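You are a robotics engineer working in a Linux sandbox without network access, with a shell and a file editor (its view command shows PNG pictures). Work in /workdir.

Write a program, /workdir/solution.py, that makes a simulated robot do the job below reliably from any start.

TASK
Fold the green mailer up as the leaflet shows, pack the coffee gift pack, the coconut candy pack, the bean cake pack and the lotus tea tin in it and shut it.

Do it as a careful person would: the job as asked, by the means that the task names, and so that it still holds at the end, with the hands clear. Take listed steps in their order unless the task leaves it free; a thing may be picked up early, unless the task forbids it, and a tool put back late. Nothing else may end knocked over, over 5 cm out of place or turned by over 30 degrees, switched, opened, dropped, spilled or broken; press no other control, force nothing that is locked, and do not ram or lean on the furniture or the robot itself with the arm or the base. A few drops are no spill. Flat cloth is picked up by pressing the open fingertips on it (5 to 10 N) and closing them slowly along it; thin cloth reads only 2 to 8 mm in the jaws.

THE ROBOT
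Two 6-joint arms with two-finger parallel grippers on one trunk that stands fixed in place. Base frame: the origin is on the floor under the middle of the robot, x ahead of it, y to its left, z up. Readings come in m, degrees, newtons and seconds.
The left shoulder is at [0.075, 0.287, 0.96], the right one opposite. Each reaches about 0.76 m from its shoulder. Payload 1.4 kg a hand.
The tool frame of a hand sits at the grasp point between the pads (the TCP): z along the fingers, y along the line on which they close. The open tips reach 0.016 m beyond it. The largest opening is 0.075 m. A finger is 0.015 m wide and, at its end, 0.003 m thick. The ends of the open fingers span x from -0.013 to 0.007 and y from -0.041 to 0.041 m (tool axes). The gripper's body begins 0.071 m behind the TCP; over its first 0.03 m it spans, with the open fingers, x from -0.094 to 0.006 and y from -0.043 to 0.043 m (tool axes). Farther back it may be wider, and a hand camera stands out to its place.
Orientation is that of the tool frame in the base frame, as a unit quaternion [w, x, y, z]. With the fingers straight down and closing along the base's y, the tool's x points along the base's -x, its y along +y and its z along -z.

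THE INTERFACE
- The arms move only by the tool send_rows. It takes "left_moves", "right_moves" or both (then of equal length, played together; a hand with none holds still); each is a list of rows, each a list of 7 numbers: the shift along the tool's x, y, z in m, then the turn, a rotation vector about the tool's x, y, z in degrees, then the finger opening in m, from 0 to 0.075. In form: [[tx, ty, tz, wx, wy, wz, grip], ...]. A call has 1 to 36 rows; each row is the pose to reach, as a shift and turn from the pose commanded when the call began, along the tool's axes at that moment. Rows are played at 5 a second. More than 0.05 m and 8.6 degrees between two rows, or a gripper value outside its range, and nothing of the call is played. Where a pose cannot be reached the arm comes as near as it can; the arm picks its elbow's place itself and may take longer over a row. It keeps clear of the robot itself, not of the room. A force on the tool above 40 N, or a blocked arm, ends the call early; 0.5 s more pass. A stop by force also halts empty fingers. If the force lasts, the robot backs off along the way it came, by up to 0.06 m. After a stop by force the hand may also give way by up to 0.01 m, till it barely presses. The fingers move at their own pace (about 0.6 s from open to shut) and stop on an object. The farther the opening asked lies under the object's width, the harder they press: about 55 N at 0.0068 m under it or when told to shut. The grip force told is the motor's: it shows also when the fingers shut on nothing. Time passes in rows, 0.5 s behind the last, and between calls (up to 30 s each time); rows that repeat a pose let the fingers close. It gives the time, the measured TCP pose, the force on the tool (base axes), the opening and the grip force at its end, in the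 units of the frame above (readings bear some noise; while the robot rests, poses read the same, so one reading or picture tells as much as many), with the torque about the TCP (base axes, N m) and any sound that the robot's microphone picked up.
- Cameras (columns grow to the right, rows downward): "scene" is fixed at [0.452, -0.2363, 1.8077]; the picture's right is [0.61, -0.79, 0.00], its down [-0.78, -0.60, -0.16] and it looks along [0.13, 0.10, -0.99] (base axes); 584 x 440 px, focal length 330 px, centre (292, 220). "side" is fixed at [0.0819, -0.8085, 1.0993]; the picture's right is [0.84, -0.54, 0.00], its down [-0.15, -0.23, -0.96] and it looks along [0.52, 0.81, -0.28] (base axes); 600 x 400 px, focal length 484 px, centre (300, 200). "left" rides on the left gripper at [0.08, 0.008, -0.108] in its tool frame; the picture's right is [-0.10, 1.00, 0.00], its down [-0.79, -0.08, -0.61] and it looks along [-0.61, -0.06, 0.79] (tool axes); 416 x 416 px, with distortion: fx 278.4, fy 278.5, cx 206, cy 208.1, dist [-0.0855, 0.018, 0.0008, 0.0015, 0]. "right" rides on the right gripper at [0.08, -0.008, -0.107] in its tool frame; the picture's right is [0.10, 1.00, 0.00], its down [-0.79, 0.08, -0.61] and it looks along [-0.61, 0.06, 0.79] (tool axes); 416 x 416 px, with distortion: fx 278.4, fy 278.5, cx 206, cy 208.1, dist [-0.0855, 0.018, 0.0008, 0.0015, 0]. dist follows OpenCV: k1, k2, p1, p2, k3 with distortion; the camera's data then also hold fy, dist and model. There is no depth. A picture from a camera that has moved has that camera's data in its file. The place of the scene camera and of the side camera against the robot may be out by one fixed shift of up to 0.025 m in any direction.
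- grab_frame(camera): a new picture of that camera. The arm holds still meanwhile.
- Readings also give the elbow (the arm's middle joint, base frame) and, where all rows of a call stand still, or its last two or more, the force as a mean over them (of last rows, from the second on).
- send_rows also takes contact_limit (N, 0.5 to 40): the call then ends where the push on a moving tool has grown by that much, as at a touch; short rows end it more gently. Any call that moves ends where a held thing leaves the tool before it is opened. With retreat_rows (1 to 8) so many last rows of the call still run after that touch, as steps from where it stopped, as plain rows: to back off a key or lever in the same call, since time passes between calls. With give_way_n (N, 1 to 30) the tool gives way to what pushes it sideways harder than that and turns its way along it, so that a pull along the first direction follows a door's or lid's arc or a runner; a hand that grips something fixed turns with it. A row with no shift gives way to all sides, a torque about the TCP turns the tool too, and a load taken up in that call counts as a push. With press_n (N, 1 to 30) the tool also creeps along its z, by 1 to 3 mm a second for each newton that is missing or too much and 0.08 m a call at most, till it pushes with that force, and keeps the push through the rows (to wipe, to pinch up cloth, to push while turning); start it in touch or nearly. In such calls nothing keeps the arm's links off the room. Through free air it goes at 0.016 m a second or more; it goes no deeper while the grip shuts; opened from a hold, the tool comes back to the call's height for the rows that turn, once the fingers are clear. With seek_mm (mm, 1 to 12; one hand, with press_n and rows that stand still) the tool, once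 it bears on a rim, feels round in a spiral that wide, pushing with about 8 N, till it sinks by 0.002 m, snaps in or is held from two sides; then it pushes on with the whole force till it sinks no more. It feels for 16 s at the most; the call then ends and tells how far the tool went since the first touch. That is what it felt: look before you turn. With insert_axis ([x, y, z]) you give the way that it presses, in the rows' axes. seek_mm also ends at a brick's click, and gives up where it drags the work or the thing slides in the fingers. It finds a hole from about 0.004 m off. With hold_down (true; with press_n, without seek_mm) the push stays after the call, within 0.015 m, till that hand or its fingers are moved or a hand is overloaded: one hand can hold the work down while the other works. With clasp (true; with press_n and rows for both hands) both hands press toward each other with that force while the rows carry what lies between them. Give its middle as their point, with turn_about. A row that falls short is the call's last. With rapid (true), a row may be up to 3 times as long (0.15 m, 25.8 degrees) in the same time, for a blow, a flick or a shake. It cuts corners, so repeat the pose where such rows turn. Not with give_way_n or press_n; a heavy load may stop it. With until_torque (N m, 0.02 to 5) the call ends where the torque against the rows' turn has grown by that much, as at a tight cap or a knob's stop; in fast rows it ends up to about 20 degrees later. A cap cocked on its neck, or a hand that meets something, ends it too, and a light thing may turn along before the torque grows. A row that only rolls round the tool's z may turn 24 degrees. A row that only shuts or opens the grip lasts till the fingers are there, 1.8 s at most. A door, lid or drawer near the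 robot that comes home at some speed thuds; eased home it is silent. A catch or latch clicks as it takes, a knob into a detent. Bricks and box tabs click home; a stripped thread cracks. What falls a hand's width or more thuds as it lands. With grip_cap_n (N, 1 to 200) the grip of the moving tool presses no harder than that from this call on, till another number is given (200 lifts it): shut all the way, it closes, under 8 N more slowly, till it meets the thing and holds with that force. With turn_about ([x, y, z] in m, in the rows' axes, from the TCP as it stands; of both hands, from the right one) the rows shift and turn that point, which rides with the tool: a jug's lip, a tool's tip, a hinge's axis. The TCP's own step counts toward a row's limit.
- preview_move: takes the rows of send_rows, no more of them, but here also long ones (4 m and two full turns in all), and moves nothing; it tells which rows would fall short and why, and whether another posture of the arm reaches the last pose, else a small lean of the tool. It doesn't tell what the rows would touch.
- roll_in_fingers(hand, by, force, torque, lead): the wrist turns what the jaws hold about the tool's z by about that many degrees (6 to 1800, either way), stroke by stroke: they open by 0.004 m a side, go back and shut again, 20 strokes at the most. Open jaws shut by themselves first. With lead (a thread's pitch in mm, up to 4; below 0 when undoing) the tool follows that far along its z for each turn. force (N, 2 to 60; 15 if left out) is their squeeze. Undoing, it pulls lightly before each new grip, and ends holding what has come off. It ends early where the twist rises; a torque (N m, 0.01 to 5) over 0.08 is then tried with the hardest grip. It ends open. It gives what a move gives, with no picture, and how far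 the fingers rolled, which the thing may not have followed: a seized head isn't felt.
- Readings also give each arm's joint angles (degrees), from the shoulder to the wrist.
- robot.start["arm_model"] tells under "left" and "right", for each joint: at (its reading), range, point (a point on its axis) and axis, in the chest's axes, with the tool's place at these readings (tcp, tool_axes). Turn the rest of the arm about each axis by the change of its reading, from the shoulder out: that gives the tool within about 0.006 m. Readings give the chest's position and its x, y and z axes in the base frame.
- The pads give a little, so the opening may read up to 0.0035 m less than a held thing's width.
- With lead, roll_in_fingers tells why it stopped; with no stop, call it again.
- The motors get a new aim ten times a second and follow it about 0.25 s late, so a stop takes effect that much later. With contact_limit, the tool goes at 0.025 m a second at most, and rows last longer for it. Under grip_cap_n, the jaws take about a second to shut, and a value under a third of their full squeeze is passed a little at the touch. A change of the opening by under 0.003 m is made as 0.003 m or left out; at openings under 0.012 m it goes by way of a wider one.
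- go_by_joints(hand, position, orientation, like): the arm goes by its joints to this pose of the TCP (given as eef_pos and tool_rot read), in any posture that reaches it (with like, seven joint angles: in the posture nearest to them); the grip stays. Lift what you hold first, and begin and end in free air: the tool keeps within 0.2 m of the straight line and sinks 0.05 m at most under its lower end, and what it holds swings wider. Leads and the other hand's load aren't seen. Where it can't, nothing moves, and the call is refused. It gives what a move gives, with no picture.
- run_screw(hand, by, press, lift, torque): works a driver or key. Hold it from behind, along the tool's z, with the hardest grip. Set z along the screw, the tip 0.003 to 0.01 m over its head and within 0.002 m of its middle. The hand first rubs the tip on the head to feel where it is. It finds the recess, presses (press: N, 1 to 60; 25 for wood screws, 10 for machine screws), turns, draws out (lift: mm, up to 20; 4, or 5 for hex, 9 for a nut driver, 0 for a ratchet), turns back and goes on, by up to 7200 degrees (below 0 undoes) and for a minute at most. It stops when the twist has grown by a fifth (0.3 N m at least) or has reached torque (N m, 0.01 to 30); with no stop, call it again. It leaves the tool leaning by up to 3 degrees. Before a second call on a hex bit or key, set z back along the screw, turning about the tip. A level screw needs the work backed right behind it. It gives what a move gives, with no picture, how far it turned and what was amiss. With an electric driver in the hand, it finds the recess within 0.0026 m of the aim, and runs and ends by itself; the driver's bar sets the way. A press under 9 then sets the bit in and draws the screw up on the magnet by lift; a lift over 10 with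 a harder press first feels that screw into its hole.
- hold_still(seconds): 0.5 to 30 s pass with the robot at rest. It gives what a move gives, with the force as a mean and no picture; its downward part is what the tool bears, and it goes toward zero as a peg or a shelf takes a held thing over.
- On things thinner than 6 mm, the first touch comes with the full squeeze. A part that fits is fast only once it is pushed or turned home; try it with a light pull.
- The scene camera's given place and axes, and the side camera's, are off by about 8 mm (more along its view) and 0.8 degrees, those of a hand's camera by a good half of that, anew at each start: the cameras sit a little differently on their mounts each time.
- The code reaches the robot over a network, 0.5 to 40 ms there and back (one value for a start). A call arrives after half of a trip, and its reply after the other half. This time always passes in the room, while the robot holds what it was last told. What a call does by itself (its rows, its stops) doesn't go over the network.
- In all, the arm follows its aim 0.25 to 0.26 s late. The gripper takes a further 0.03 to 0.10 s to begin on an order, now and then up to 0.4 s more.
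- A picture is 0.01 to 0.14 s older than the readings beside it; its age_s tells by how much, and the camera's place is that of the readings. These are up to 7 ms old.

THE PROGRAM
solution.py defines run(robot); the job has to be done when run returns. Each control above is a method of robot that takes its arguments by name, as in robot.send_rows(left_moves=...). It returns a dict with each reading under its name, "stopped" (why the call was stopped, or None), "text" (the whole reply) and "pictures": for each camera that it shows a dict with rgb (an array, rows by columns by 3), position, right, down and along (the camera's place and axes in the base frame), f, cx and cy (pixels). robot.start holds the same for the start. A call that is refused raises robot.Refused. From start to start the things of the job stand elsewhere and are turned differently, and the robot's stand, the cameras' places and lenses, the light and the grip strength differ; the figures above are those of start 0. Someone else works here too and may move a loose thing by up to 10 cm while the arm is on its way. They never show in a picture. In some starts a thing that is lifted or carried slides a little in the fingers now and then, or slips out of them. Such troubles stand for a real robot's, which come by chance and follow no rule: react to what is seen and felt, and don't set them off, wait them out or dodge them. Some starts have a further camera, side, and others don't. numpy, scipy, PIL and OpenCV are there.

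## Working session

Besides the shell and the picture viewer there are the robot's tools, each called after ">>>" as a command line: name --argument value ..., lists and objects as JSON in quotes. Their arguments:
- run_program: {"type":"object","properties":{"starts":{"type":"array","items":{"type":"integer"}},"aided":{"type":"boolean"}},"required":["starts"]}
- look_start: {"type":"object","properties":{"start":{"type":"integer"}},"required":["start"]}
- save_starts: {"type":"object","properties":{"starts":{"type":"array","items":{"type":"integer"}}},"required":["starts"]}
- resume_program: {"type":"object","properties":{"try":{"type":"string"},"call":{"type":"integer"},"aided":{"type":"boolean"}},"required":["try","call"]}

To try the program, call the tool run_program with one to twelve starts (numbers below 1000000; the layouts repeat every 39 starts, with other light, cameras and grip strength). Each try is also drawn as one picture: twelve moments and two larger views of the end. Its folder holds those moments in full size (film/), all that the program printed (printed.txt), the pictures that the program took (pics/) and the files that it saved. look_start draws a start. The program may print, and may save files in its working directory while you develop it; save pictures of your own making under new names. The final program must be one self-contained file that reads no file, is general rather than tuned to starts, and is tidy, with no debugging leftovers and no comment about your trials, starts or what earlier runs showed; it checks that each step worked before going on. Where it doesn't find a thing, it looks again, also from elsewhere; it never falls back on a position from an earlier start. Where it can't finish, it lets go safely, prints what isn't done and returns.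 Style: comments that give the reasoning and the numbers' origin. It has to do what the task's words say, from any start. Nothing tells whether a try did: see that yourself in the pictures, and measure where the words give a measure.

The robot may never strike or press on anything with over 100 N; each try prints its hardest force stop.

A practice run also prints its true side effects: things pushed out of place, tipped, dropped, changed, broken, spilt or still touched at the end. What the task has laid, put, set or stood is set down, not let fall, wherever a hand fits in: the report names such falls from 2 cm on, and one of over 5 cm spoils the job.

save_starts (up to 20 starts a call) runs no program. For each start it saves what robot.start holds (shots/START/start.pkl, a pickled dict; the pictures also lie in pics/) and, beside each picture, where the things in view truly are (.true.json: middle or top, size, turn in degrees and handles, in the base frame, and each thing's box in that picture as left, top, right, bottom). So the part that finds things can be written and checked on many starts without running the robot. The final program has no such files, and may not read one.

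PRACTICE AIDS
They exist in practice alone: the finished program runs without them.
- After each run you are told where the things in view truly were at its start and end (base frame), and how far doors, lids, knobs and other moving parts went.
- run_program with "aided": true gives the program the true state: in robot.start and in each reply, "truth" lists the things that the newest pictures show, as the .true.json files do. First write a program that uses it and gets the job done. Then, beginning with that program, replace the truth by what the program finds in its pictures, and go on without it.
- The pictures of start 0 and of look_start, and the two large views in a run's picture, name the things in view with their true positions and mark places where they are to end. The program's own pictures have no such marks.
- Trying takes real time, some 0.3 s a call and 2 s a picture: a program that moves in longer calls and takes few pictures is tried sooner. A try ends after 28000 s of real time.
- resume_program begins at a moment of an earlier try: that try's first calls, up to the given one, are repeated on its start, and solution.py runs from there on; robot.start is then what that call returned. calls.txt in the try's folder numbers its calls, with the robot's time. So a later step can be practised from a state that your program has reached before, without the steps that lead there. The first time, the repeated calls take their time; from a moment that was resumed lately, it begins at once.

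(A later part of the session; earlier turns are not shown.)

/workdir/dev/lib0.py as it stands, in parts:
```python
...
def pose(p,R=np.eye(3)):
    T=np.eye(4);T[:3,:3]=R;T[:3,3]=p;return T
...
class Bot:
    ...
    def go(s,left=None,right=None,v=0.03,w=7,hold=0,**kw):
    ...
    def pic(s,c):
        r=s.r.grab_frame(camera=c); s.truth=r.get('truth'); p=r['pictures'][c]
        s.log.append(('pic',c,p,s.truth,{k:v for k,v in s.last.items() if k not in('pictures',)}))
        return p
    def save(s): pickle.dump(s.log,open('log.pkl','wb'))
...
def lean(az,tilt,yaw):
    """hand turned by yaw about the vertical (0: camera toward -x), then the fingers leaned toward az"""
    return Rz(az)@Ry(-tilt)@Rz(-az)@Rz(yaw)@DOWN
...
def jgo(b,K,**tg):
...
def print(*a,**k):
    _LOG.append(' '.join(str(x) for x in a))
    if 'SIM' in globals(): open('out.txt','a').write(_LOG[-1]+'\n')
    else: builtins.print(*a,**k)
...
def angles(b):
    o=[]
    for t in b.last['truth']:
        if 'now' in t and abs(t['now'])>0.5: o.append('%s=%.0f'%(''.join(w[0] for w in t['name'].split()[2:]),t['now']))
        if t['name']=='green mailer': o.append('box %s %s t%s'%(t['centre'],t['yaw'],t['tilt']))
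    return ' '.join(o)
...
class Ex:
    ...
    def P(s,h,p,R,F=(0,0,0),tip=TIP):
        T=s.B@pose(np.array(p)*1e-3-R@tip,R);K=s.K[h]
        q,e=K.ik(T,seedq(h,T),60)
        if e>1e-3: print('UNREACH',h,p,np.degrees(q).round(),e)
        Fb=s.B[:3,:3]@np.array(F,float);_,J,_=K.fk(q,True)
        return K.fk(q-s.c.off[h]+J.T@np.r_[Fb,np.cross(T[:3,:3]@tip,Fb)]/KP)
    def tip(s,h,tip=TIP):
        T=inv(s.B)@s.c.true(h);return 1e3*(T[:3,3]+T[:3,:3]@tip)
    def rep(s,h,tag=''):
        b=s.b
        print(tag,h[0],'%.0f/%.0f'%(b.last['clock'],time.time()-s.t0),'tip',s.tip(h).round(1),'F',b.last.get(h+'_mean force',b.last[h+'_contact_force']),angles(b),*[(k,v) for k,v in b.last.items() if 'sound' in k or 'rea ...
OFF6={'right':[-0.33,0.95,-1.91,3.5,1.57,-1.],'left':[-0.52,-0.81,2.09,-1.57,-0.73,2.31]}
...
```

View /workdir/start0/pics/000_scene.png

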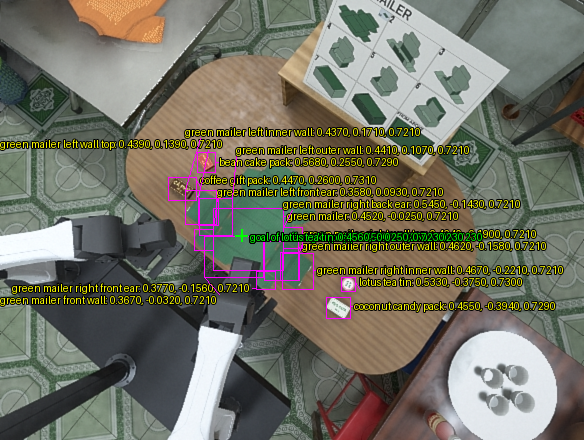

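View /workdir/start0/pics/000_side.png

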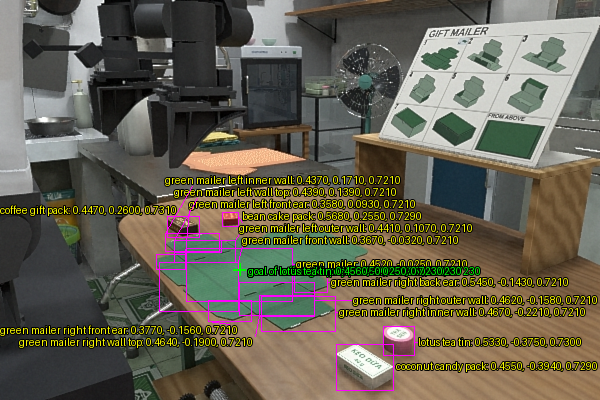

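```bash
cd /workdir; cat runs/011_start6/calls.txt; cat runs/011_start6/out.txt; ls runs/011_start6 runs/011_start6/pics; cat dev/flat.py; cat dev/mont.py; python3 - <<'E'
import pickle
s=pickle.load(open('shots/6/start.pkl','rb'))
print(s.keys())
print(s['text'][:3000] if 'text' in s else '')
print(s['arm_model'])
E
```

```text
1 2.6 s send_rows
2 3.4 s send_rows
3 4.5 s send_rows
4 5.7 s send_rows
5 7.6 s send_rows
6 7.7 s grab_frame
7 8.6 s send_rows
8 9.4 s send_rows
9 10.3 s send_rows
10 11.3 s send_rows
11 11.3 s grab_frame
12 11.4 s grab_frame
(15, 3, array([   0.3, -226.6,    1.8])) r 8/16 tip [   0.3 -192.7   10.8] F [-0.4, -4.4, 0.9] box [0.378, -0.056, 0.721] -90.0 t0
(3, array([  -0.2, -226.5,    2.3])) r 9/19 tip [  -0.1 -192.7   11.2] F [0.4, -4.2, -0.6] box [0.378, -0.056, 0.721] -90.0 t0
(6, array([  -0.5, -226.3,    3.3])) r 9/21 tip [  -0.5 -192.4   12.1] F [-1.1, -4.9, -1.3] box [0.378, -0.056, 0.721] -90.0 t0
(10, array([  -0.5, -226.4,    7. ])) r 10/23 tip [  -0.5 -192.5   15.8] F [-0.6, -3.8, 0.4] box [0.378, -0.056, 0.721] -90.0 t0 row=2
(16, array([  -0.6, -226.2,   13.5])) r 11/26 tip [  -0.6 -192.3   22.3] F [-0.5, -2.8, -0.5] box [0.378, -0.056, 0.721] -90.0 t0 riw=2 rwt=2 row=3
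runs/011_start6:
calls.txt
film
film.png
log.pkl
out.txt
pics
printed.txt
solution.py

runs/011_start6/pics:
000_left.json
000_left.png
000_right.json
000_right.png
000_scene.json
000_scene.png
000_side.json
000_side.png
007_right.json
007_right.png
013_right.json
013_right.png
014_side.json
014_side.png
exec(open('dev/lib0.py').read())
from scipy.ndimage import map_coordinates
TH=0.0026
def camT(p):
    U,_,V=np.linalg.svd(np.c_[p['right'],p['down'],p['along']]); return pose(p['position'],U@V)
def projc(p,C):
    z=np.maximum(C[...,2],1e-3);x=C[...,0]/z;y=C[...,1]/z
    if 'dist' in p:
        k1,k2,p1,p2,k3=p['dist'];r=np.minimum(x*x+y*y,2.5);f=1+r*(k1+r*(k2+r*k3))
        x,y=x*f+2*p1*x*y+p2*(r+2*x*x),y*f+p1*(r+2*y*y)+2*p2*x*y
    return np.stack([p['cx']+p['f']*x,p['cy']+p.get('fy',p['f'])*y],-1)
def proj(p,T,P): return projc(p,(P-T[:3,3])@T[:3,:3])
half=[(-114.1,14),(-114.1,96),None,(-112,101),(-109.8,124),None,(-108.4,128),(-97.6,148),None,(-94,150.8),(-62,150.8),None,(-57.3,152),(-57.3,158),None,(-53,168),(-50,220),None,(-16,222.6),(16,222.6),None,(50,220),(53,168),None,(57.3,158),(57.3,152),None,(62,150.8),(94,150.8),None,(97.6,148),(108.4,128),None,(109.8,124),(112,101),None,(117.6,101.3),(126.6,114.4),(139.8,126.3),(157.2,137.7),None,(164,140),(196,140),None,(200.2,138),(215.4,94),None,(227,86.7),(253,86.7),None,(275.3,64),(275.3,0)]
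segs=[(a,b) for a,b in zip(half,half[1:]) if a and b]
for s in(1,-1):
    segs+=[((s*20,94.3),(s*38,94.3))[::s],((s*20,98.4),(s*38,98.4))[::-s],((s*17.7,98.5),(s*17.7,95))[::s],((s*40.8,98.5),(s*40.8,95))[::-s]]
SID=[]
def samples(segs,step=2.5):
    P=[];D=[]
    for si,(a,b) in enumerate(segs):
        a=np.array(a,float);b=np.array(b,float);L=np.linalg.norm(b-a);n=max(1,int(L/step))
        for t in (np.arange(n)+.5)/n:
            q=a+(b-a)*t;d=(b-a)/L;nn=np.array([-d[1],d[0]])
            SID.extend([(si,t)]*2);P+=[[q[0],q[1]],[q[0],-q[1]]];D+=[[nn[0],nn[1]],[nn[0],-nn[1]]]
    return np.c_[np.array(P)*1e-3,np.full(len(P),TH)],np.c_[np.array(D),np.zeros(len(P))]
def green(rgb):
    f=rgb.astype(np.float32); f=cv2.GaussianBlur(f,(0,0),0.6)
    return (f[...,1]-f[...,0])/(f.sum(-1)+30),f.sum(-1)/3
def fit(p,T,P,N,ranges=(25,18,12,8,5,4,3,3)):
    g,lum=green(p['rgb']);H,W=g.shape
    for rg in ranges:
        uv=proj(p,T,P);tg=proj(p,T,P+1e-3*np.cross([0,0,1],N))-uv;tg/=np.linalg.norm(tg,axis=1)[:,None]+1e-9
        n=np.c_[tg[:,1],-tg[:,0]];n*=np.sign(((proj(p,T,P+1e-3*N)-uv)*n).sum(1))[:,None]
        s=np.arange(-rg-4,rg+4.01,0.5);S=uv[:,None]+s[None,:,None]*n[:,None]
        ok=(S.min(1)>1).all(1)&(S[...,0].max(1)<W-2)&(S[...,1].max(1)<H-2)
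        v=map_coordinates(g,[S[...,1],S[...,0]],order=1);l=map_coordinates(lum,[S[...,1],S[...,0]],order=1)
        d=(v[:,6:-10]-v[:,10:-6]); d=d*(v[:,:-16]>0.06)*((v[:,16:]<-0.02)|(v[:,13:-3]<-0.02))
        k=np.clip(d.argmax(1),1,d.shape[1]-2);i=np.arange(len(k));a,b,c=d[i,k-1],d[i,k],d[i,k+1]
        off=s[k+8]+0.5*np.clip(0.5*(a-c)/(a-2*b+c-1e-9),-1,1); ok&=b>0.04
        J=[]
        for j in range(6):
            e=np.zeros(6);e[j]=1e-5;J.append(((proj(p,T@pose(e[:3],rotv(e[3:])),P)-uv)*n).sum(1)/1e-5)
        J=np.array(J).T[ok];r=off[ok];x=np.zeros(6)
        for _ in range(8):
            w=1/(1+((r-J@x)/max(0.5,rg/6))**2)
            A=J.T@(J*w[:,None])+np.diag([1e3]*3+[1e2]*3); x=np.linalg.solve(A,J.T@(w*r))
        T=T@pose(x[:3],rotv(x[3:]))
    return T,ok,off,np.linalg.inv(A)
def rect(p,T,X,Y,z=TH):
    uv=proj(p,T,np.stack([X,Y,X*0+z],-1)).astype(np.float32)
    return cv2.remap(p['rgb'],uv[...,0],uv[...,1],cv2.INTER_CUBIC)
if __name__=='__main__':
    L=pickle.load(open('runs/005_start6/log.pkl','rb'));B=pose([0.378,-0.0563,0.72])
    P,N=samples(segs); ims=[];ws=[]
    X,Y=np.meshgrid(np.arange(0.29,-0.125,-0.00025),np.arange(0.235,-0.235,-0.00025),indexing='ij')
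    out=[];RES=[]
    for e in [e for e in L if e[0]=='pic' and e[1] in('left','right')][:32]:
        p=e[2];T0=inv(B)@camT(p);T,ok,off,C=fit(p,T0,P,N)
        if 0: print(e[1],ok.sum(),np.median(np.abs(off[ok])).round(2),(1e3*(T[:3,3]-T0[:3,3])).round(1),np.degrees(logR(T[:3,:3]@T0[:3,:3].T)).round(1))
        out.append((e,T,C))
        uv=proj(p,T,P);tg=proj(p,T,P+1e-3*np.cross([0,0,1],N))-uv;tg/=np.linalg.norm(tg,axis=1)[:,None]+1e-9
        sc=np.abs(((proj(p,T,P+1e-3*N)-uv)*np.c_[tg[:,1],-tg[:,0]]).sum(1))
        facing=((T[:3,3]-P)*N).sum(1)>0
        RES+=[(*SID[k],off[k]/sc[k],facing[k]) for k in np.where(ok&(sc>0.6))[0]]
        if ok.sum()<60 or np.median(np.abs(off[ok]))>1.2: continue
        im=rect(p,T,X,Y);m=(im.max(-1)>0)&~((im.max(-1).astype(int)-im.min(-1)<14))
        m=cv2.morphologyEx(m.astype(np.uint8),cv2.MORPH_CLOSE,np.ones((15,15)));m=cv2.erode(m,np.ones((25,25)))
        dist=np.sqrt((X-T[0,3])**2+(Y-T[1,3])**2+T[2,3]**2);w=(m*(T[2,3]/dist**2)**5).astype(np.float32)
        if not ims: ims=[0,0]
        ims[0]=ims[0]+im*w[...,None];ims[1]=ims[1]+w
    m=ims[0]/(ims[1][...,None]+1e-9);np.save('dev/avg.npy',m.astype(np.uint8));pickle.dump(out,open('dev/fits.pkl','wb'))
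    RES=np.array(RES)
    for si,sg in enumerate(segs):
        r=RES[RES[:,0]==si]
        md=lambda v: round(float(np.median(v)),2) if len(v) else None
        print(sg,len(r),'ends',md(r[r[:,1]<.5,2]),md(r[r[:,1]>=.5,2]),'facing',md(r[r[:,3]>0,2]),'away',md(r[r[:,3]==0,2]))
import sys,glob,os
from PIL import Image, ImageDraw
# usage: mont.py run cols scale names...
run=sys.argv[1]; cols=int(sys.argv[2]); sc=float(sys.argv[3]); pats=sys.argv[4:]
d=sorted(glob.glob(f'runs/{run}_*'))[-1] if run!='last' else sorted(glob.glob('runs/*'),key=lambda s:int(os.path.basename(s).split('_')[0]))[-1]
fs=[]
for p in pats: fs+=sorted(glob.glob(f'{d}/pics/{p}.png')) or sorted(glob.glob(f'{d}/{p}.png')) or sorted(glob.glob(f'{d}/{p}.jpg'))
ims=[Image.open(f).convert('RGB') for f in fs]
ims=[im.resize((int(im.width*sc),int(im.height*sc)),Image.LANCZOS) for im in ims]
w=max(i.width for i in ims);h=max(i.height for i in ims)
W=Image.new('RGB',(w*min(cols,len(ims)),h*((len(ims)+cols-1)//cols)))
for k,(im,f) in enumerate(zip(ims,fs)):
    ImageDraw.Draw(im).text((3,3),os.path.basename(f),fill=(255,255,0));W.paste(im,((k%cols)*w,(k//cols)*h))
W.save('v/m.png');print(d,len(ims),W.size)
dict_keys(['stopped', 'text', 'clock', 'left_eef_pos', 'left_tool_rot', 'left_contact_force', 'left_moment', 'left_finger_gap', 'left_gripper_force', 'left_joint angles', 'left_elbow', 'right_eef_pos', 'right_tool_rot', 'right_contact_force', 'right_moment', 'right_finger_gap', 'right_gripper_force', 'right_joint angles', 'right_elbow', 'chest position', 'chest axes', 'pictures', 'arm_model'])
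clock: 0.0
left_eef_pos: [0.3263, 0.0658, 0.933]
left_tool_rot: [-0.001, 0.002, 1.0, -0.003]
left_contact_force: [0.3, 0.0, 0.1]
left_moment: [0.02, -0.03, 0.01]
left_finger_gap: 0.0751
left_gripper_force: 0.0
left_joint angles: [37.0, 26.4, 0.0, 82.6, 70.9, 89.7, 36.7]
left_elbow: [0.17, 0.2171, 1.196]
right_eef_pos: [0.3528, -0.1782, 0.932]
right_tool_rot: [0.001, 0.0, 1.0, 0.003]
right_contact_force: [0.8, 0.1, 0.3]
right_moment: [0.01, -0.02, -0.02]
right_finger_gap: 0.0751
right_gripper_force: 0.1
right_joint angles: [19.8, 19.4, 0.0, 92.8, 67.7, 89.7, 19.8]
right_elbow: [0.1612, -0.264, 1.2091]
chest position: [0.0, 0.0001, 0.9601]
chest axes: [[1.0, 0.0, 0.0], [0.0, 1.0, 0.0], [0.0, 0.0, 1.0]]
{'left': {'at': [36.96, 26.45, 0.0, 82.58, 70.91, 89.72, 36.72], 'range': [[-148.0, 173.0], [-88.0, 118.0], [0.0, 0.0], [2.0, 175.0], [-88.0, 88.0], [2.0, 178.0], [-118.0, 118.0]], 'point': [[0.06, 0.3, -0.0409], [0.076, 0.288, 0.0], [0.076, 0.288, 0.0], [0.1699, 0.2173, 0.2364], [0.3706, 0.0662, 0.2132], [0.4023, 0.0425, 0.1393], [0.3706, 0.0661, 0.1039]], 'axis': [[0.0, 0.0, -1.0], [0.6012, 0.7991, 0.0], [0.0, 0.0, 0.0], [0.6012, 0.7991, 0.0], [0.6012, 0.7991, 0.0], [0.7991, -0.6012, 0.001], [0.0021, 0.0045, 1.0]], 'slides': [False, False, False, False, False, False, False], 'tcp': [0.3264, 0.0657, -0.027], 'tool_axes': [[-1.0, 0.0042, 0.002], [0.0042, 1.0, -0.0045], [-0.0021, -0.0045, -1.0]]}, 'right': {'at': [19.76, 19.39, 0.0, 92.77, 67.65, 89.73, 19.76], 'range': [[-148.0, 173.0], [-88.0, 118.0], [0.0, 0.0], [2.0, 175.0], [-88.0, 88.0], [2.0, 178.0], [-118.0, 118.0]], 'point': [[0.06, -0.3, -0.0409], [0.0788, -0.2932, 0.0], [0.0788, -0.2932, 0.0], [0.1613, -0.2636, 0.249], [0.3961, -0.1792, 0.2122], [0.4336, -0.1658, 0.1383], [0.3964, -0.179, 0.1029]], 'axis': [[0.0, 0.0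, 1.0], [-0.3381, 0.9411, 0.0], [0.0, 0.0, 0.0], [-0.3381, 0.9411, 0.0], [-0.3381, 0.9411, 0.0], [-0.9411, -0.3381, -0.0034], [0.0016, 0.0056, -1.0]], 'slides': [False, False, False, False, False, False, False], 'tcp': [0.3527, -0.1782, -0.0282], 'tool_axes': [[-1.0, 0.0001, -0.0016], [0.0001, 1.0, 0.0056], [0.0016, 0.0056, -1.0]]}}
```

```bash
cd /workdir; ls v; cat shots/6/pics/*scene.true.json | head -c 5000
```

```text
avg.png
blank_scene.png
leaf_scene.png
leaf_side.png
m.png
{"time_s": 0.0, "things": [{"name": "green mailer", "centre": [0.378, -0.056, 0.721], "size": [0.206, 0.113, 0.003], "yaw": -90.0, "tilt": 0, "foot_top_z": [0.72, 0.723], "box": [237, 208, 300, 272]}, {"name": "coffee gift pack", "centre": [0.311, 0.261, 0.731], "size": [0.08, 0.042, 0.022], "yaw": -79.0, "tilt": 0, "foot_top_z": [0.72, 0.742], "box": [168, 202, 194, 214]}, {"name": "green mailer inside", "top": [0.382, -0.056, 0.723], "size": [0.162, 0.086], "yaw": -90.0}, {"name": "coconut candy pack", "centre": [0.326, -0.363, 0.729], "size": [0.066, 0.038, 0.018], "yaw": -97.0, "tilt": 0, "foot_top_z": [0.72, 0.738], "box": [336, 294, 361, 318]}, {"name": "bean cake pack", "centre": [0.433, 0.291, 0.729], "size": [0.056, 0.036, 0.018], "yaw": -81.0, "tilt": 0, "foot_top_z": [0.72, 0.738], "box": [184, 159, 201, 171]}, {"name": "lotus tea tin", "centre": [0.473, -0.378, 0.73], "size": [0.042, 0.042, 0.021], "yaw": 17.0, "tilt": 0, "foot_top_z": [0.72, 0.741], "box": [370, 261, 384, 275]}, {"name": "green mailer right outer wall", "centre": [0.378, -0.189, 0.721], "moves": "turns", "axis": [-1.0, 0.0, 0.0], "pivot": [0.378, -0.16, 0.721], "now": -0.0, "shut_open": [90.0, 0.0]}, {"name": "green mailer left front ear", "centre": [0.293, 0.068, 0.721], "handles": [[0.297, 0.088, 0.721]], "moves":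 "turns", "axis": [1.0, 0.0, 0.0], "pivot": [0.291, 0.044, 0.721], "now": -0.0, "shut_open": [90.0, 0.0], "box": [218, 230, 237, 252]}, {"name": "green mailer right wall top", "centre": [0.378, -0.221, 0.721], "moves": "turns", "axis": [-1.0, 0.0, 0.0], "pivot": [0.378, -0.218, 0.721], "now": 0.0, "shut_open": [90.0, 0.0]}, {"name": "green mailer left outer wall", "centre": [0.378, 0.076, 0.721], "moves": "turns", "axis": [1.0, 0.0, 0.0], "pivot": [0.378, 0.047, 0.721], "now": -0.0, "shut_open": [90.0, 0.0], "box": [222, 205, 257, 237]}, {"name": "green mailer right front ear", "centre": [0.294, -0.181, 0.721], "handles": [[0.298, -0.201, 0.721]], "moves": "turns", "axis": [-1.0, 0.0, 0.0], "pivot": [0.292, -0.156, 0.721], "now": -0.0, "shut_open": [90.0, 0.0], "box": [282, 272, 293, 291]}, {"name": "green mailer left wall top", "centre": [0.378, 0.109, 0.721], "moves": "turns", "axis": [1.0, 0.0, 0.0], "pivot": [0.378, 0.105, 0.721], "now": 0.0, "shut_open": [90.0, 0.0]}, {"name": "green mailer right inner wall", "centre": [0.378, -0.253, 0.721], "handles": [[0.378, -0.274, 0.721]], "moves": "turns", "axis": [-1.0, 0.0, 0.0], "pivot": [0.378, -0.224, 0.721], "now": 0.0, "shut_open": [90.0, 0.0], "box": [318, 258, 343, 291]}, {"name": "green mailer left inner wall", "centre": [0.377, 0.14, 0.721], "handles": [[0.377, 0.161, 0.721]], "moves": "turns", "axis": [1.0, 0.0, 0.0], "pivot": [0.378, 0.112, 0.721], "now": 0.0, "shut_open": [90.0, 0.0], "box": [210, 214, 225, 225]}, {"name": "green mailer right back ear", "centre": [0.462, -0.181, 0.721], "handles": [[0.458, -0.201, 0.721]], "moves": "turns", "axis": [-1.0, 0.0, 0.0], "pivot": [0.464, -0.156, 0.721], "now": 0.0, "shut_open": [90.0, 0.0]}, {"name": "green mailer front wall", "centre": [0.293, -0.056, 0.721], "moves":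 "turns", "axis": [0.0, 1.0, 0.0], "pivot": [0.321, -0.056, 0.721], "now": 0.0, "shut_open": [90.0, 0.0], "box": [228, 237, 291, 287]}]}
```

View /workdir/v/leaf_side.png

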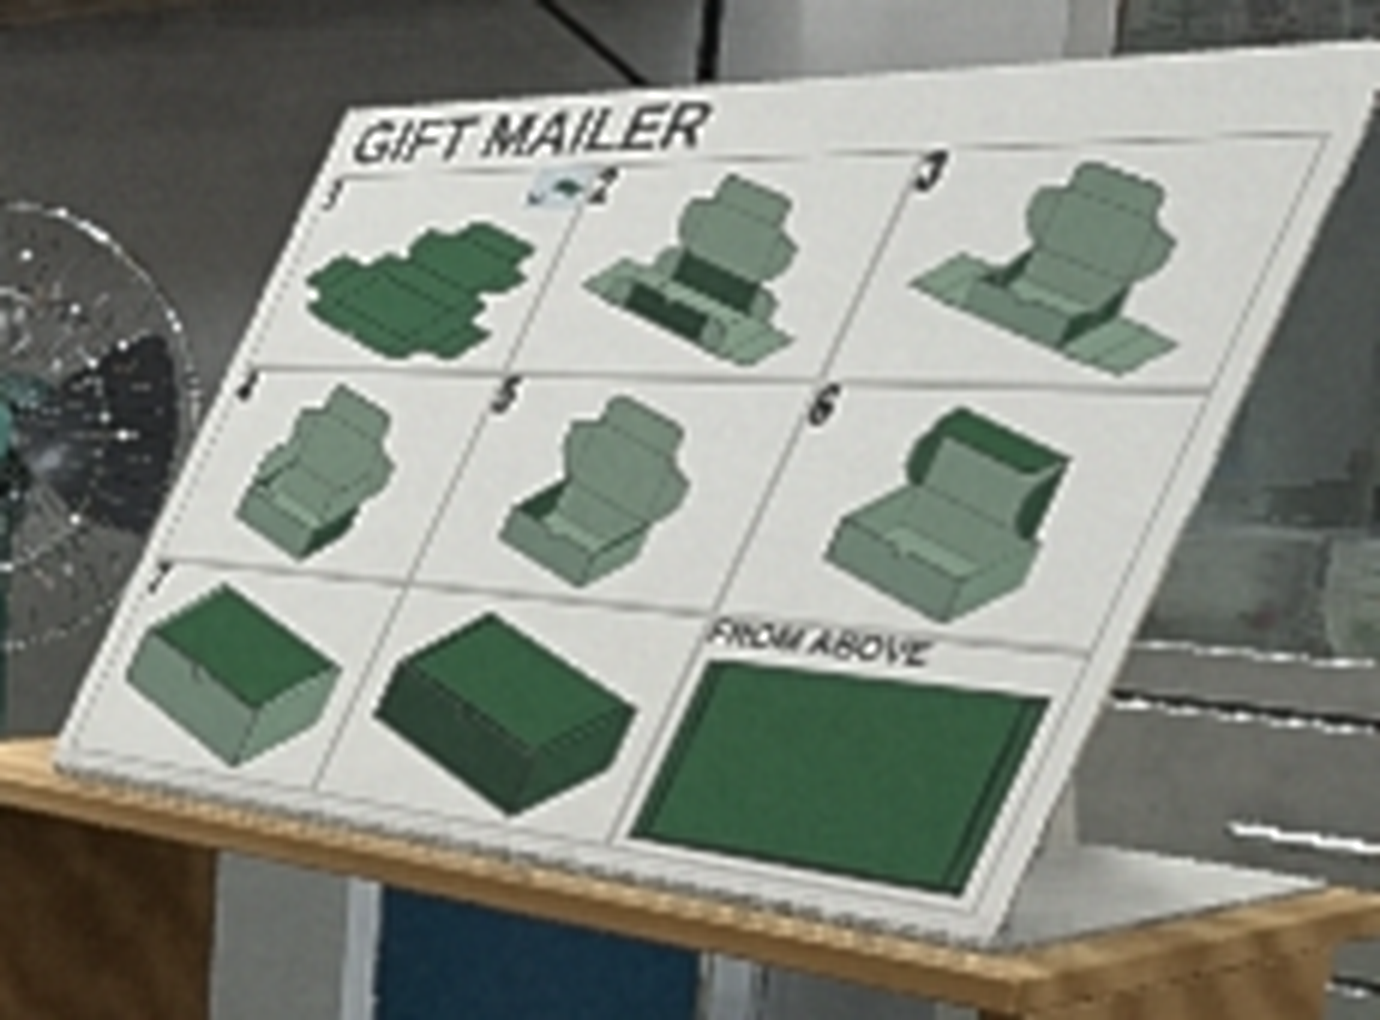

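View /workdir/v/avg.png

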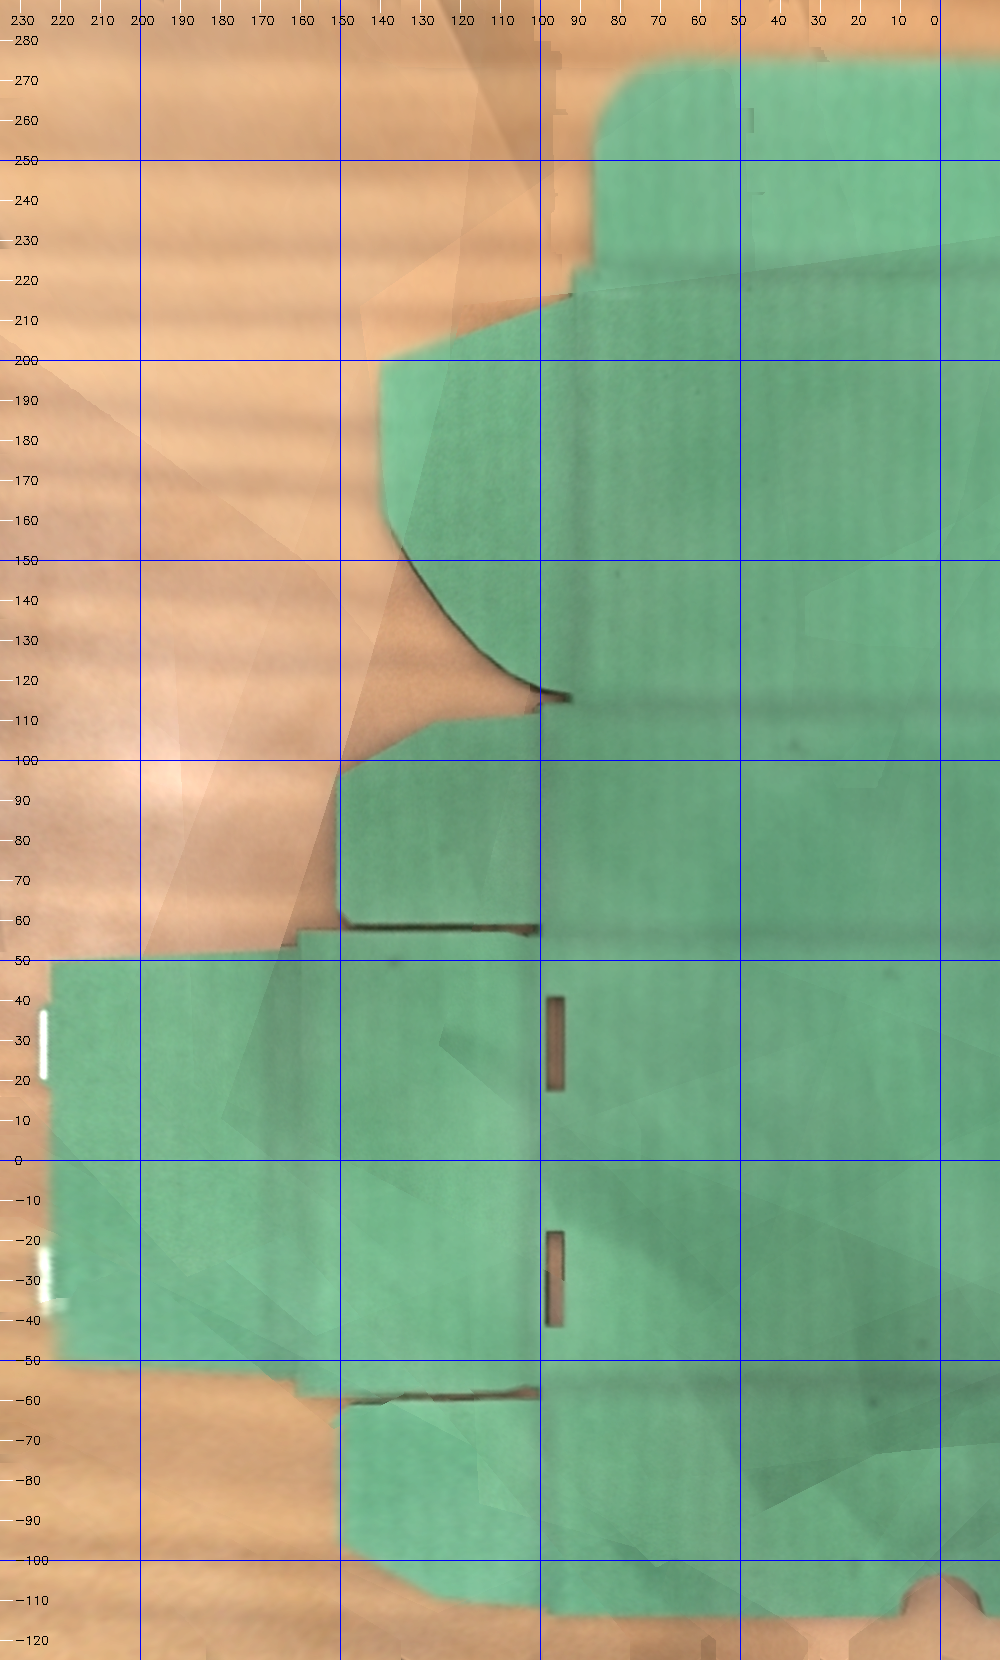

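```bash
cd /workdir; cat > dev/e6.py <<'E'
SIM=1
def run2(robot):
    x=Ex(robot,pose([0.378,-0.0563,0.72]),OFF6);b=x.b;P=x.P;rep=x.rep
    RL=lean(-70,30,-20)
    RR=lean(40,15,90);tip=np.array([0,0.035,0.016]);Q=lambda p,F=(0,0,0):P('right',p,RR,F,tip)
    Y=-60
    jgo(b,x.K,left=(P('left',(20,70,30),RL),0),right=(Q((-128,Y,30)),0.07))
    b.go(left=[P('left',(20,70,4),RL)],right=[Q((-126,Y,3))]);b.go(left=[P('left',(20,70,3),RL,(0,0,-14))])
    b.pic('side')
    b.go(right=[Q((-126,Y,1),(0,0,-2)),Q((-115,Y,1),(1,0,-2)),Q((-114,Y,1),(3,0,-1))],v=0.006,hold=1);rep('right',x.tip('right',tip).round(1))
    def arc(a,f,r=57.6):
        c,s=np.cos(np.radians(a)),np.sin(np.radians(a))
        return Q((-56.5-r*c,Y,max(1,r*s-2)),(f*c,0,0.5))
    for aa in ((4,8,14,20),(30,40),(50,60)):
        b.go(right=[arc(a,3) for a in aa],v=0.006);rep('right',(aa,x.tip('right',tip).round(1)))
    b.pic('right')
    back=lambda: b.go(right=[Q((-110,Y,38))],v=0.02,hold=1)
    for a in (75,90,105,120,135):
        z=38
        xx=-56.5-1.3-z/np.tan(np.radians(a))
        if a==135: z=30;xx=-56.5-2+30
        b.go(right=[Q((-95,Y,z)),Q((xx,Y,z),(2,0,0))],v=0.015,hold=2);rep('right',('push',a,x.tip('right',tip).round(1)))
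        back();rep('right','  back')
        if a in(90,120):
            b.last=robot.hold_still(seconds=4);rep('right','  4s')
    b.pic('side');b.pic('right')
    b.save()
E
cat dev/lib0.py dev/e6.py > solution.py
```

```text
(no output)
```

>>> run_program --starts '[6]' --aided true

```text
start 6: the program ran to its end; ended at 42 s after 23 calls; force stops 0; side effects: gift box is still touched; picture: runs/012_start6/film.png
truly, at the start (base frame, m): green mailer middle [0.378, -0.056, 0.721], turned -90.0 degrees; coffee gift pack middle [0.311, 0.261, 0.731], turned -79.0 degrees; green mailer inside top [0.382, -0.056, 0.723], turned -90.0 degrees; coconut candy pack middle [0.326, -0.363, 0.729], turned -97.0 degrees; bean cake pack middle [0.433, 0.291, 0.729], turned -81.0 degrees; lotus tea tin middle [0.473, -0.378, 0.73], turned 17.0 degrees; green mailer right outer wall middle [0.378, -0.189, 0.721], turned to -0.0 degrees (shut 90.0, open 0.0); green mailer left front ear middle [0.293, 0.068, 0.721], turned to -0.0 degrees (shut 90.0, open 0.0); green mailer right wall top middle [0.378, -0.221, 0.721], turned to 0.0 degrees (shut 90.0, open 0.0); green mailer left outer wall middle [0.378, 0.076, 0.721], turned to -0.0 degrees (shut 90.0, open 0.0); green mailer right front ear middle [0.294, -0.181, 0.721], turned to -0.0 degrees (shut 90.0, open 0.0); green mailer left wall top middle [0.378, 0.109, 0.721], turned to 0.0 degrees (shut 90.0, open 0.0); green mailer right inner wall middle [0.378, -0.253, 0.721], turned to 0.0 degrees (shut 90.0, open 0.0); green mailer left inner wall middle [0.377, 0.14, 0.721], turned to 0.0 degrees (shut 90.0, open 0.0); green mailer right back ear middle [0.462, -0.181, 0.721], turned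 to 0.0 degrees (shut 90.0, open 0.0); green mailer front wall middle [0.293, -0.056, 0.721], turned to 0.0 degrees (shut 90.0, open 0.0)
truly, at the end (base frame, m): green mailer middle [0.379, -0.056, 0.721], turned -89.0 degrees; coffee gift pack middle [0.311, 0.261, 0.731], turned -79.0 degrees; green mailer inside top [0.383, -0.056, 0.723], turned -89.0 degrees; coconut candy pack middle [0.326, -0.363, 0.729], turned -97.0 degrees; bean cake pack middle [0.433, 0.291, 0.729], turned -81.0 degrees; lotus tea tin middle [0.473, -0.378, 0.73], turned 17.0 degrees; green mailer left outer wall middle [0.377, 0.076, 0.722], turned to 0.0 degrees (shut 90.0, open 0.0); green mailer right front ear middle [0.296, -0.182, 0.722], turned to -0.0 degrees (shut 90.0, open 0.0); green mailer left back ear middle [0.462, 0.069, 0.722], turned to 0.0 degrees (shut 90.0, open 0.0); green mailer front wall middle [0.293, -0.057, 0.722], turned to 0.0 degrees (shut 90.0, open 0.0); green mailer left wall top middle [0.377, 0.109, 0.722], turned to -0.0 degrees (shut 90.0, open 0.0); green mailer back wall middle [0.464, -0.055, 0.721], turned to 0.0 degrees (shut 90.0, open 0.0); green mailer left front ear middle [0.293, 0.068, 0.722], turned to 0.0 degrees (shut 90.0, open 0.0); green mailer right outer wall middle [0.38, -0.189, 0.722], turned to 0.1 degrees (shut 90.0, open 0.0); green mailer left inner wall middle [0.377, 0.14, 0.722], turned to -0.0 degrees (shut 90.0, open 0.0); green mailer right wall top middle [0.38, -0.221, 0.722], turned to -0.0 degrees (shut 90.0, open 0.0)
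truly, parts that move: green mailer right outer wall turns from 90 (shut) to 0 (open) degrees: -0 at the start, -0 to 0.1 on the way, 0.1 at the end; green mailer left front ear turns from 90 (shut) to 0 (open) degrees: -0 at the start, -0 to -0 on the way, 0 at the end; green mailer right wall top turns from 90 (shut) to 0 (open) degrees: 0 at the start, 0 to 0 on the way, -0 at the end; green mailer left outer wall turns from 90 (shut) to 0 (open) degrees: -0 at the start, -0 to -0 on the way, 0 at the end; green mailer right front ear turns from 90 (shut) to 0 (open) degrees: -0 at the start, -0 to -0 on the way, -0 at the end; green mailer left wall top turns from 90 (shut) to 0 (open) degrees: 0 at the start, 0 to 0 on the way, -0 at the end; green mailer right inner wall turns from 90 (shut) to 0 (open) degrees: 0 at the start, 0 to 0 on the way, 0 at the end; green mailer left inner wall turns from 90 (shut) to 0 (open) degrees: 0 at the start, 0 to 0 on the way, -0 at the end
```

```bash
cd /workdir; cat $(ls -d runs/* | tail -1)/out.txt
```

```text
[-122.8  -62.     4.4] r 9/12 tip [-88.3 -62.7  10.3] F [-4.4, 0.7, 5.7] box [0.378, -0.056, 0.721] -90.0 t0
((4, 8, 14, 20), array([-95.9, -53.6,  20.7])) r 11/14 tip [-62.  -54.5  29.5] F [-0.8, -0.4, 1.0] box [0.379, -0.056, 0.721] -89.0 t0
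((30, 40), array([-84.5, -53.8,  37.7])) r 12/17 tip [-50.6 -54.6  46.6] F [0.0, -0.2, 0.7] box [0.379, -0.056, 0.721] -89.0 t0
((50, 60), array([-74.7, -56.6,  49.1])) r 14/19 tip [-40.8 -57.5  57.6] F [-0.3, 0.3, -0.8] box [0.379, -0.056, 0.721] -89.0 t0
('push', 75, array([-52. , -55. ,  42.8])) r 16/23 tip [-18.2 -55.9  51.7] F [-0.19, -0.25, 0.21] box [0.379, -0.056, 0.721] -89.0 t0
  back r 17/25 tip [-76.1 -61.6  42.6] F [0.8, -0.2, -0.5] box [0.379, -0.056, 0.721] -89.0 t0
('push', 90, array([-42.7, -55. ,  43.3])) r 19/29 tip [ -8.9 -55.9  52.2] F [-0.94, -0.45, -0.01] box [0.379, -0.056, 0.721] -89.0 t0
  back r 21/31 tip [-75.6 -62.4  45.3] F [-0.6, -0.2, 0.5] box [0.379, -0.056, 0.721] -89.0 t0
  4s r 25/38 tip [-75.4 -62.3  45.5] F [0.24, -0.15, -0.24] box [0.379, -0.056, 0.721] -89.0 t0
('push', 105, array([-32.4, -55.5,  42.2])) r 28/42 tip [  1.4 -56.3  51.1] F [-0.33, -0.1, 0.26] box [0.379, -0.056, 0.721] -89.0 t0
  back r 29/44 tip [-75.9 -61.6  44.6] F [0.5, 0.4, 0.1] box [0.379, -0.056, 0.721] -89.0 t0
('push', 120, array([-20.5, -55.9,  43.3])) r 32/49 tip [ 13.3 -56.7  52.3] F [-0.57, 0.14, -0.09] box [0.379, -0.056, 0.721] -89.0 t0
  back r 34/52 tip [-77.1 -61.4  44.6] F [0.3, -0.3, -1.2] box [0.379, -0.056, 0.721] -89.0 t0
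  4s r 38/59 tip [-77.1 -61.5  44.7] F [0.25, 0.04, -0.26] box [0.379, -0.056, 0.721] -89.0 t0
('push', 135, array([-12.7, -55.2,  36.2])) r 40/63 tip [ 21.1 -56.   45.3] F [-0.7, -0.22, 0.29] box [0.379, -0.056, 0.721] -89.0 t0
  back r 42/65 tip [-75.4 -61.3  43.8] F [0.6, 0.5, 0.1] box [0.379, -0.056, 0.721] -89.0 t0
```

View /workdir/runs/012_start6/film.png

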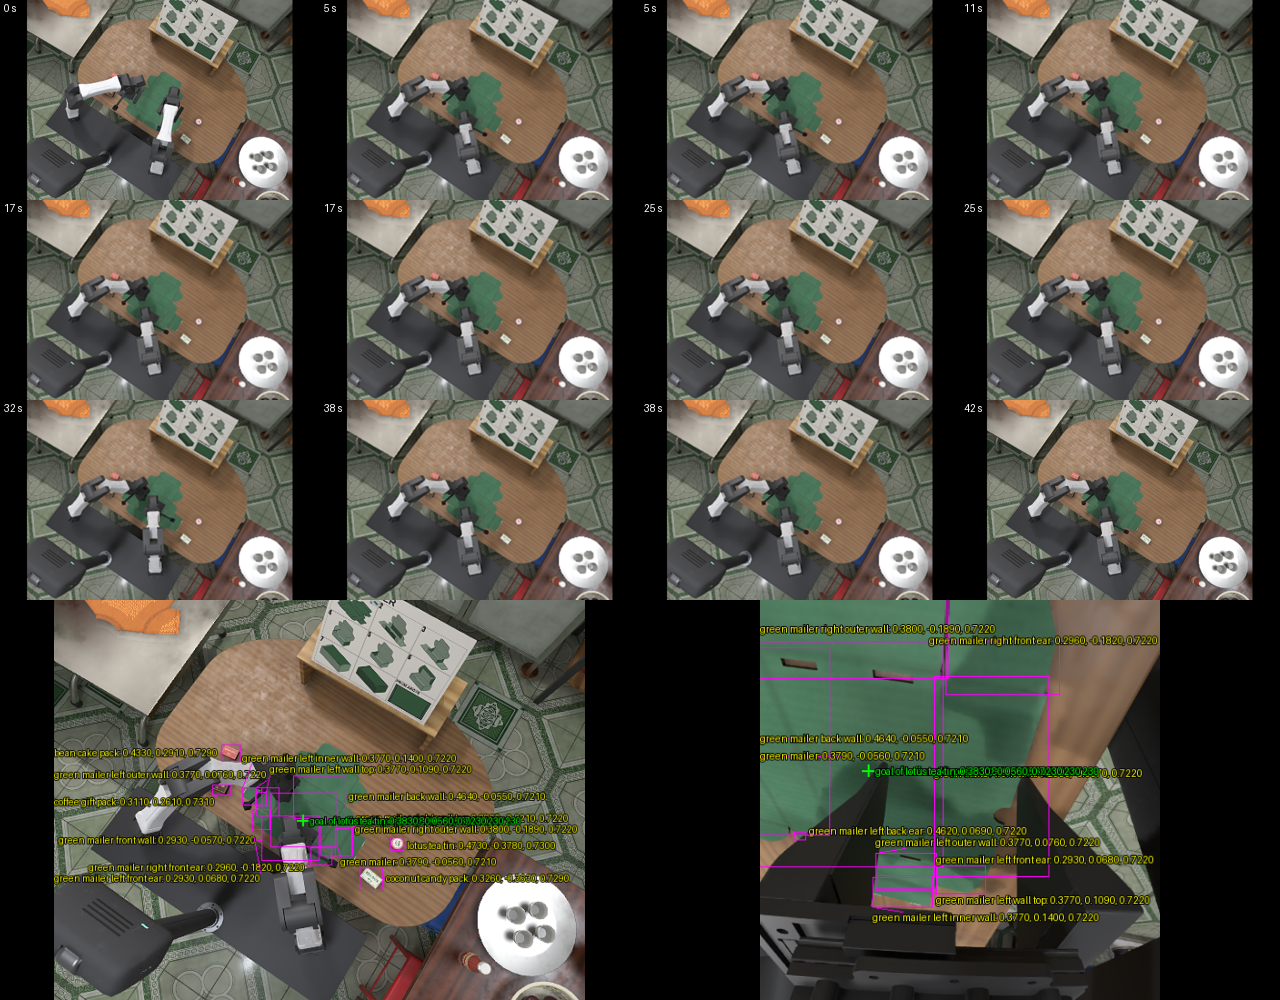

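```bash
cd /workdir; cat > dev/e6.py <<'E'
SIM=1
def run2(robot):
    x=Ex(robot,pose([0.378,-0.0563,0.72]),OFF6);b=x.b;P=x.P;rep=x.rep
    print('t',time.time())
    RL=lean(-70,30,-20)
    RR=lean(0,15,90);tip=np.array([0,0.035,0.016]);Q=lambda p,F=(0,0,0):P('right',p,RR,F,tip)
    tp=lambda: x.tip('right',tip).round(1)
    Y=-60
    jgo(b,x.K,left=(P('left',(20,70,30),RL),0),right=(Q((-128,Y,30)),0.07))
    b.go(left=[P('left',(20,70,4),RL)],right=[Q((-128,Y,6))]);b.go(left=[P('left',(20,70,3),RL,(0,0,-14))],right=[Q((-128,Y,0),(0,0,-2))],hold=1)
    rep('right',tp());z0=tp()[2]
    b.pic('side')
    b.go(right=[Q((-126,Y,z0),(0,0,-1.5)),Q((-115,Y,z0),(2,0,-1.5)),Q((-114,Y,z0),(4,0,-1.5))],v=0.005,hold=1);rep('right',tp())
    x0=tp()[0]
    b.go(right=[Q((x0,Y,z0),(7,0,-1.5))],v=0.005,hold=1);rep('right',tp())
    x0=tp()[0]
    b.pic('right')
    def arc(a,f,r=57.6):
        c,s=np.cos(np.radians(a)),np.sin(np.radians(a))
        return Q((x0+r-r*c,Y,z0+r*s),(f*c,0,0.5))
    for aa in ((1,2),(3,4),(6,8),(11,14),(17,20,25),(30,35,40),(50,60)):
        b.go(right=[arc(a,6) for a in aa],v=0.006);rep('right',(aa,tp()))
        if aa[0]==11:
            b.pic('right')
            if 'w=' not in angles(b): b.save();return
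    back=lambda: b.go(right=[Q((-110,Y,38))],v=0.02,hold=1)
    for a in (75,90,105,120,135):
        z=38
        xx=-56.5-1.3-z/np.tan(np.radians(a))
        if a==135: z=30;xx=-56.5-2+30
        b.go(right=[Q((-95,Y,z)),Q((xx,Y,z),(2,0,0))],v=0.015,hold=2);rep('right',('push',a,tp()))
        back();rep('right','  back')
        if a in(90,120):
            b.last=robot.hold_still(seconds=4);rep('right','  4s')
    b.pic('side');b.pic('right')
    b.save()
    print('t',time.time())
E
cat dev/lib0.py dev/e6.py > solution.py
```

```text
(no output)
```

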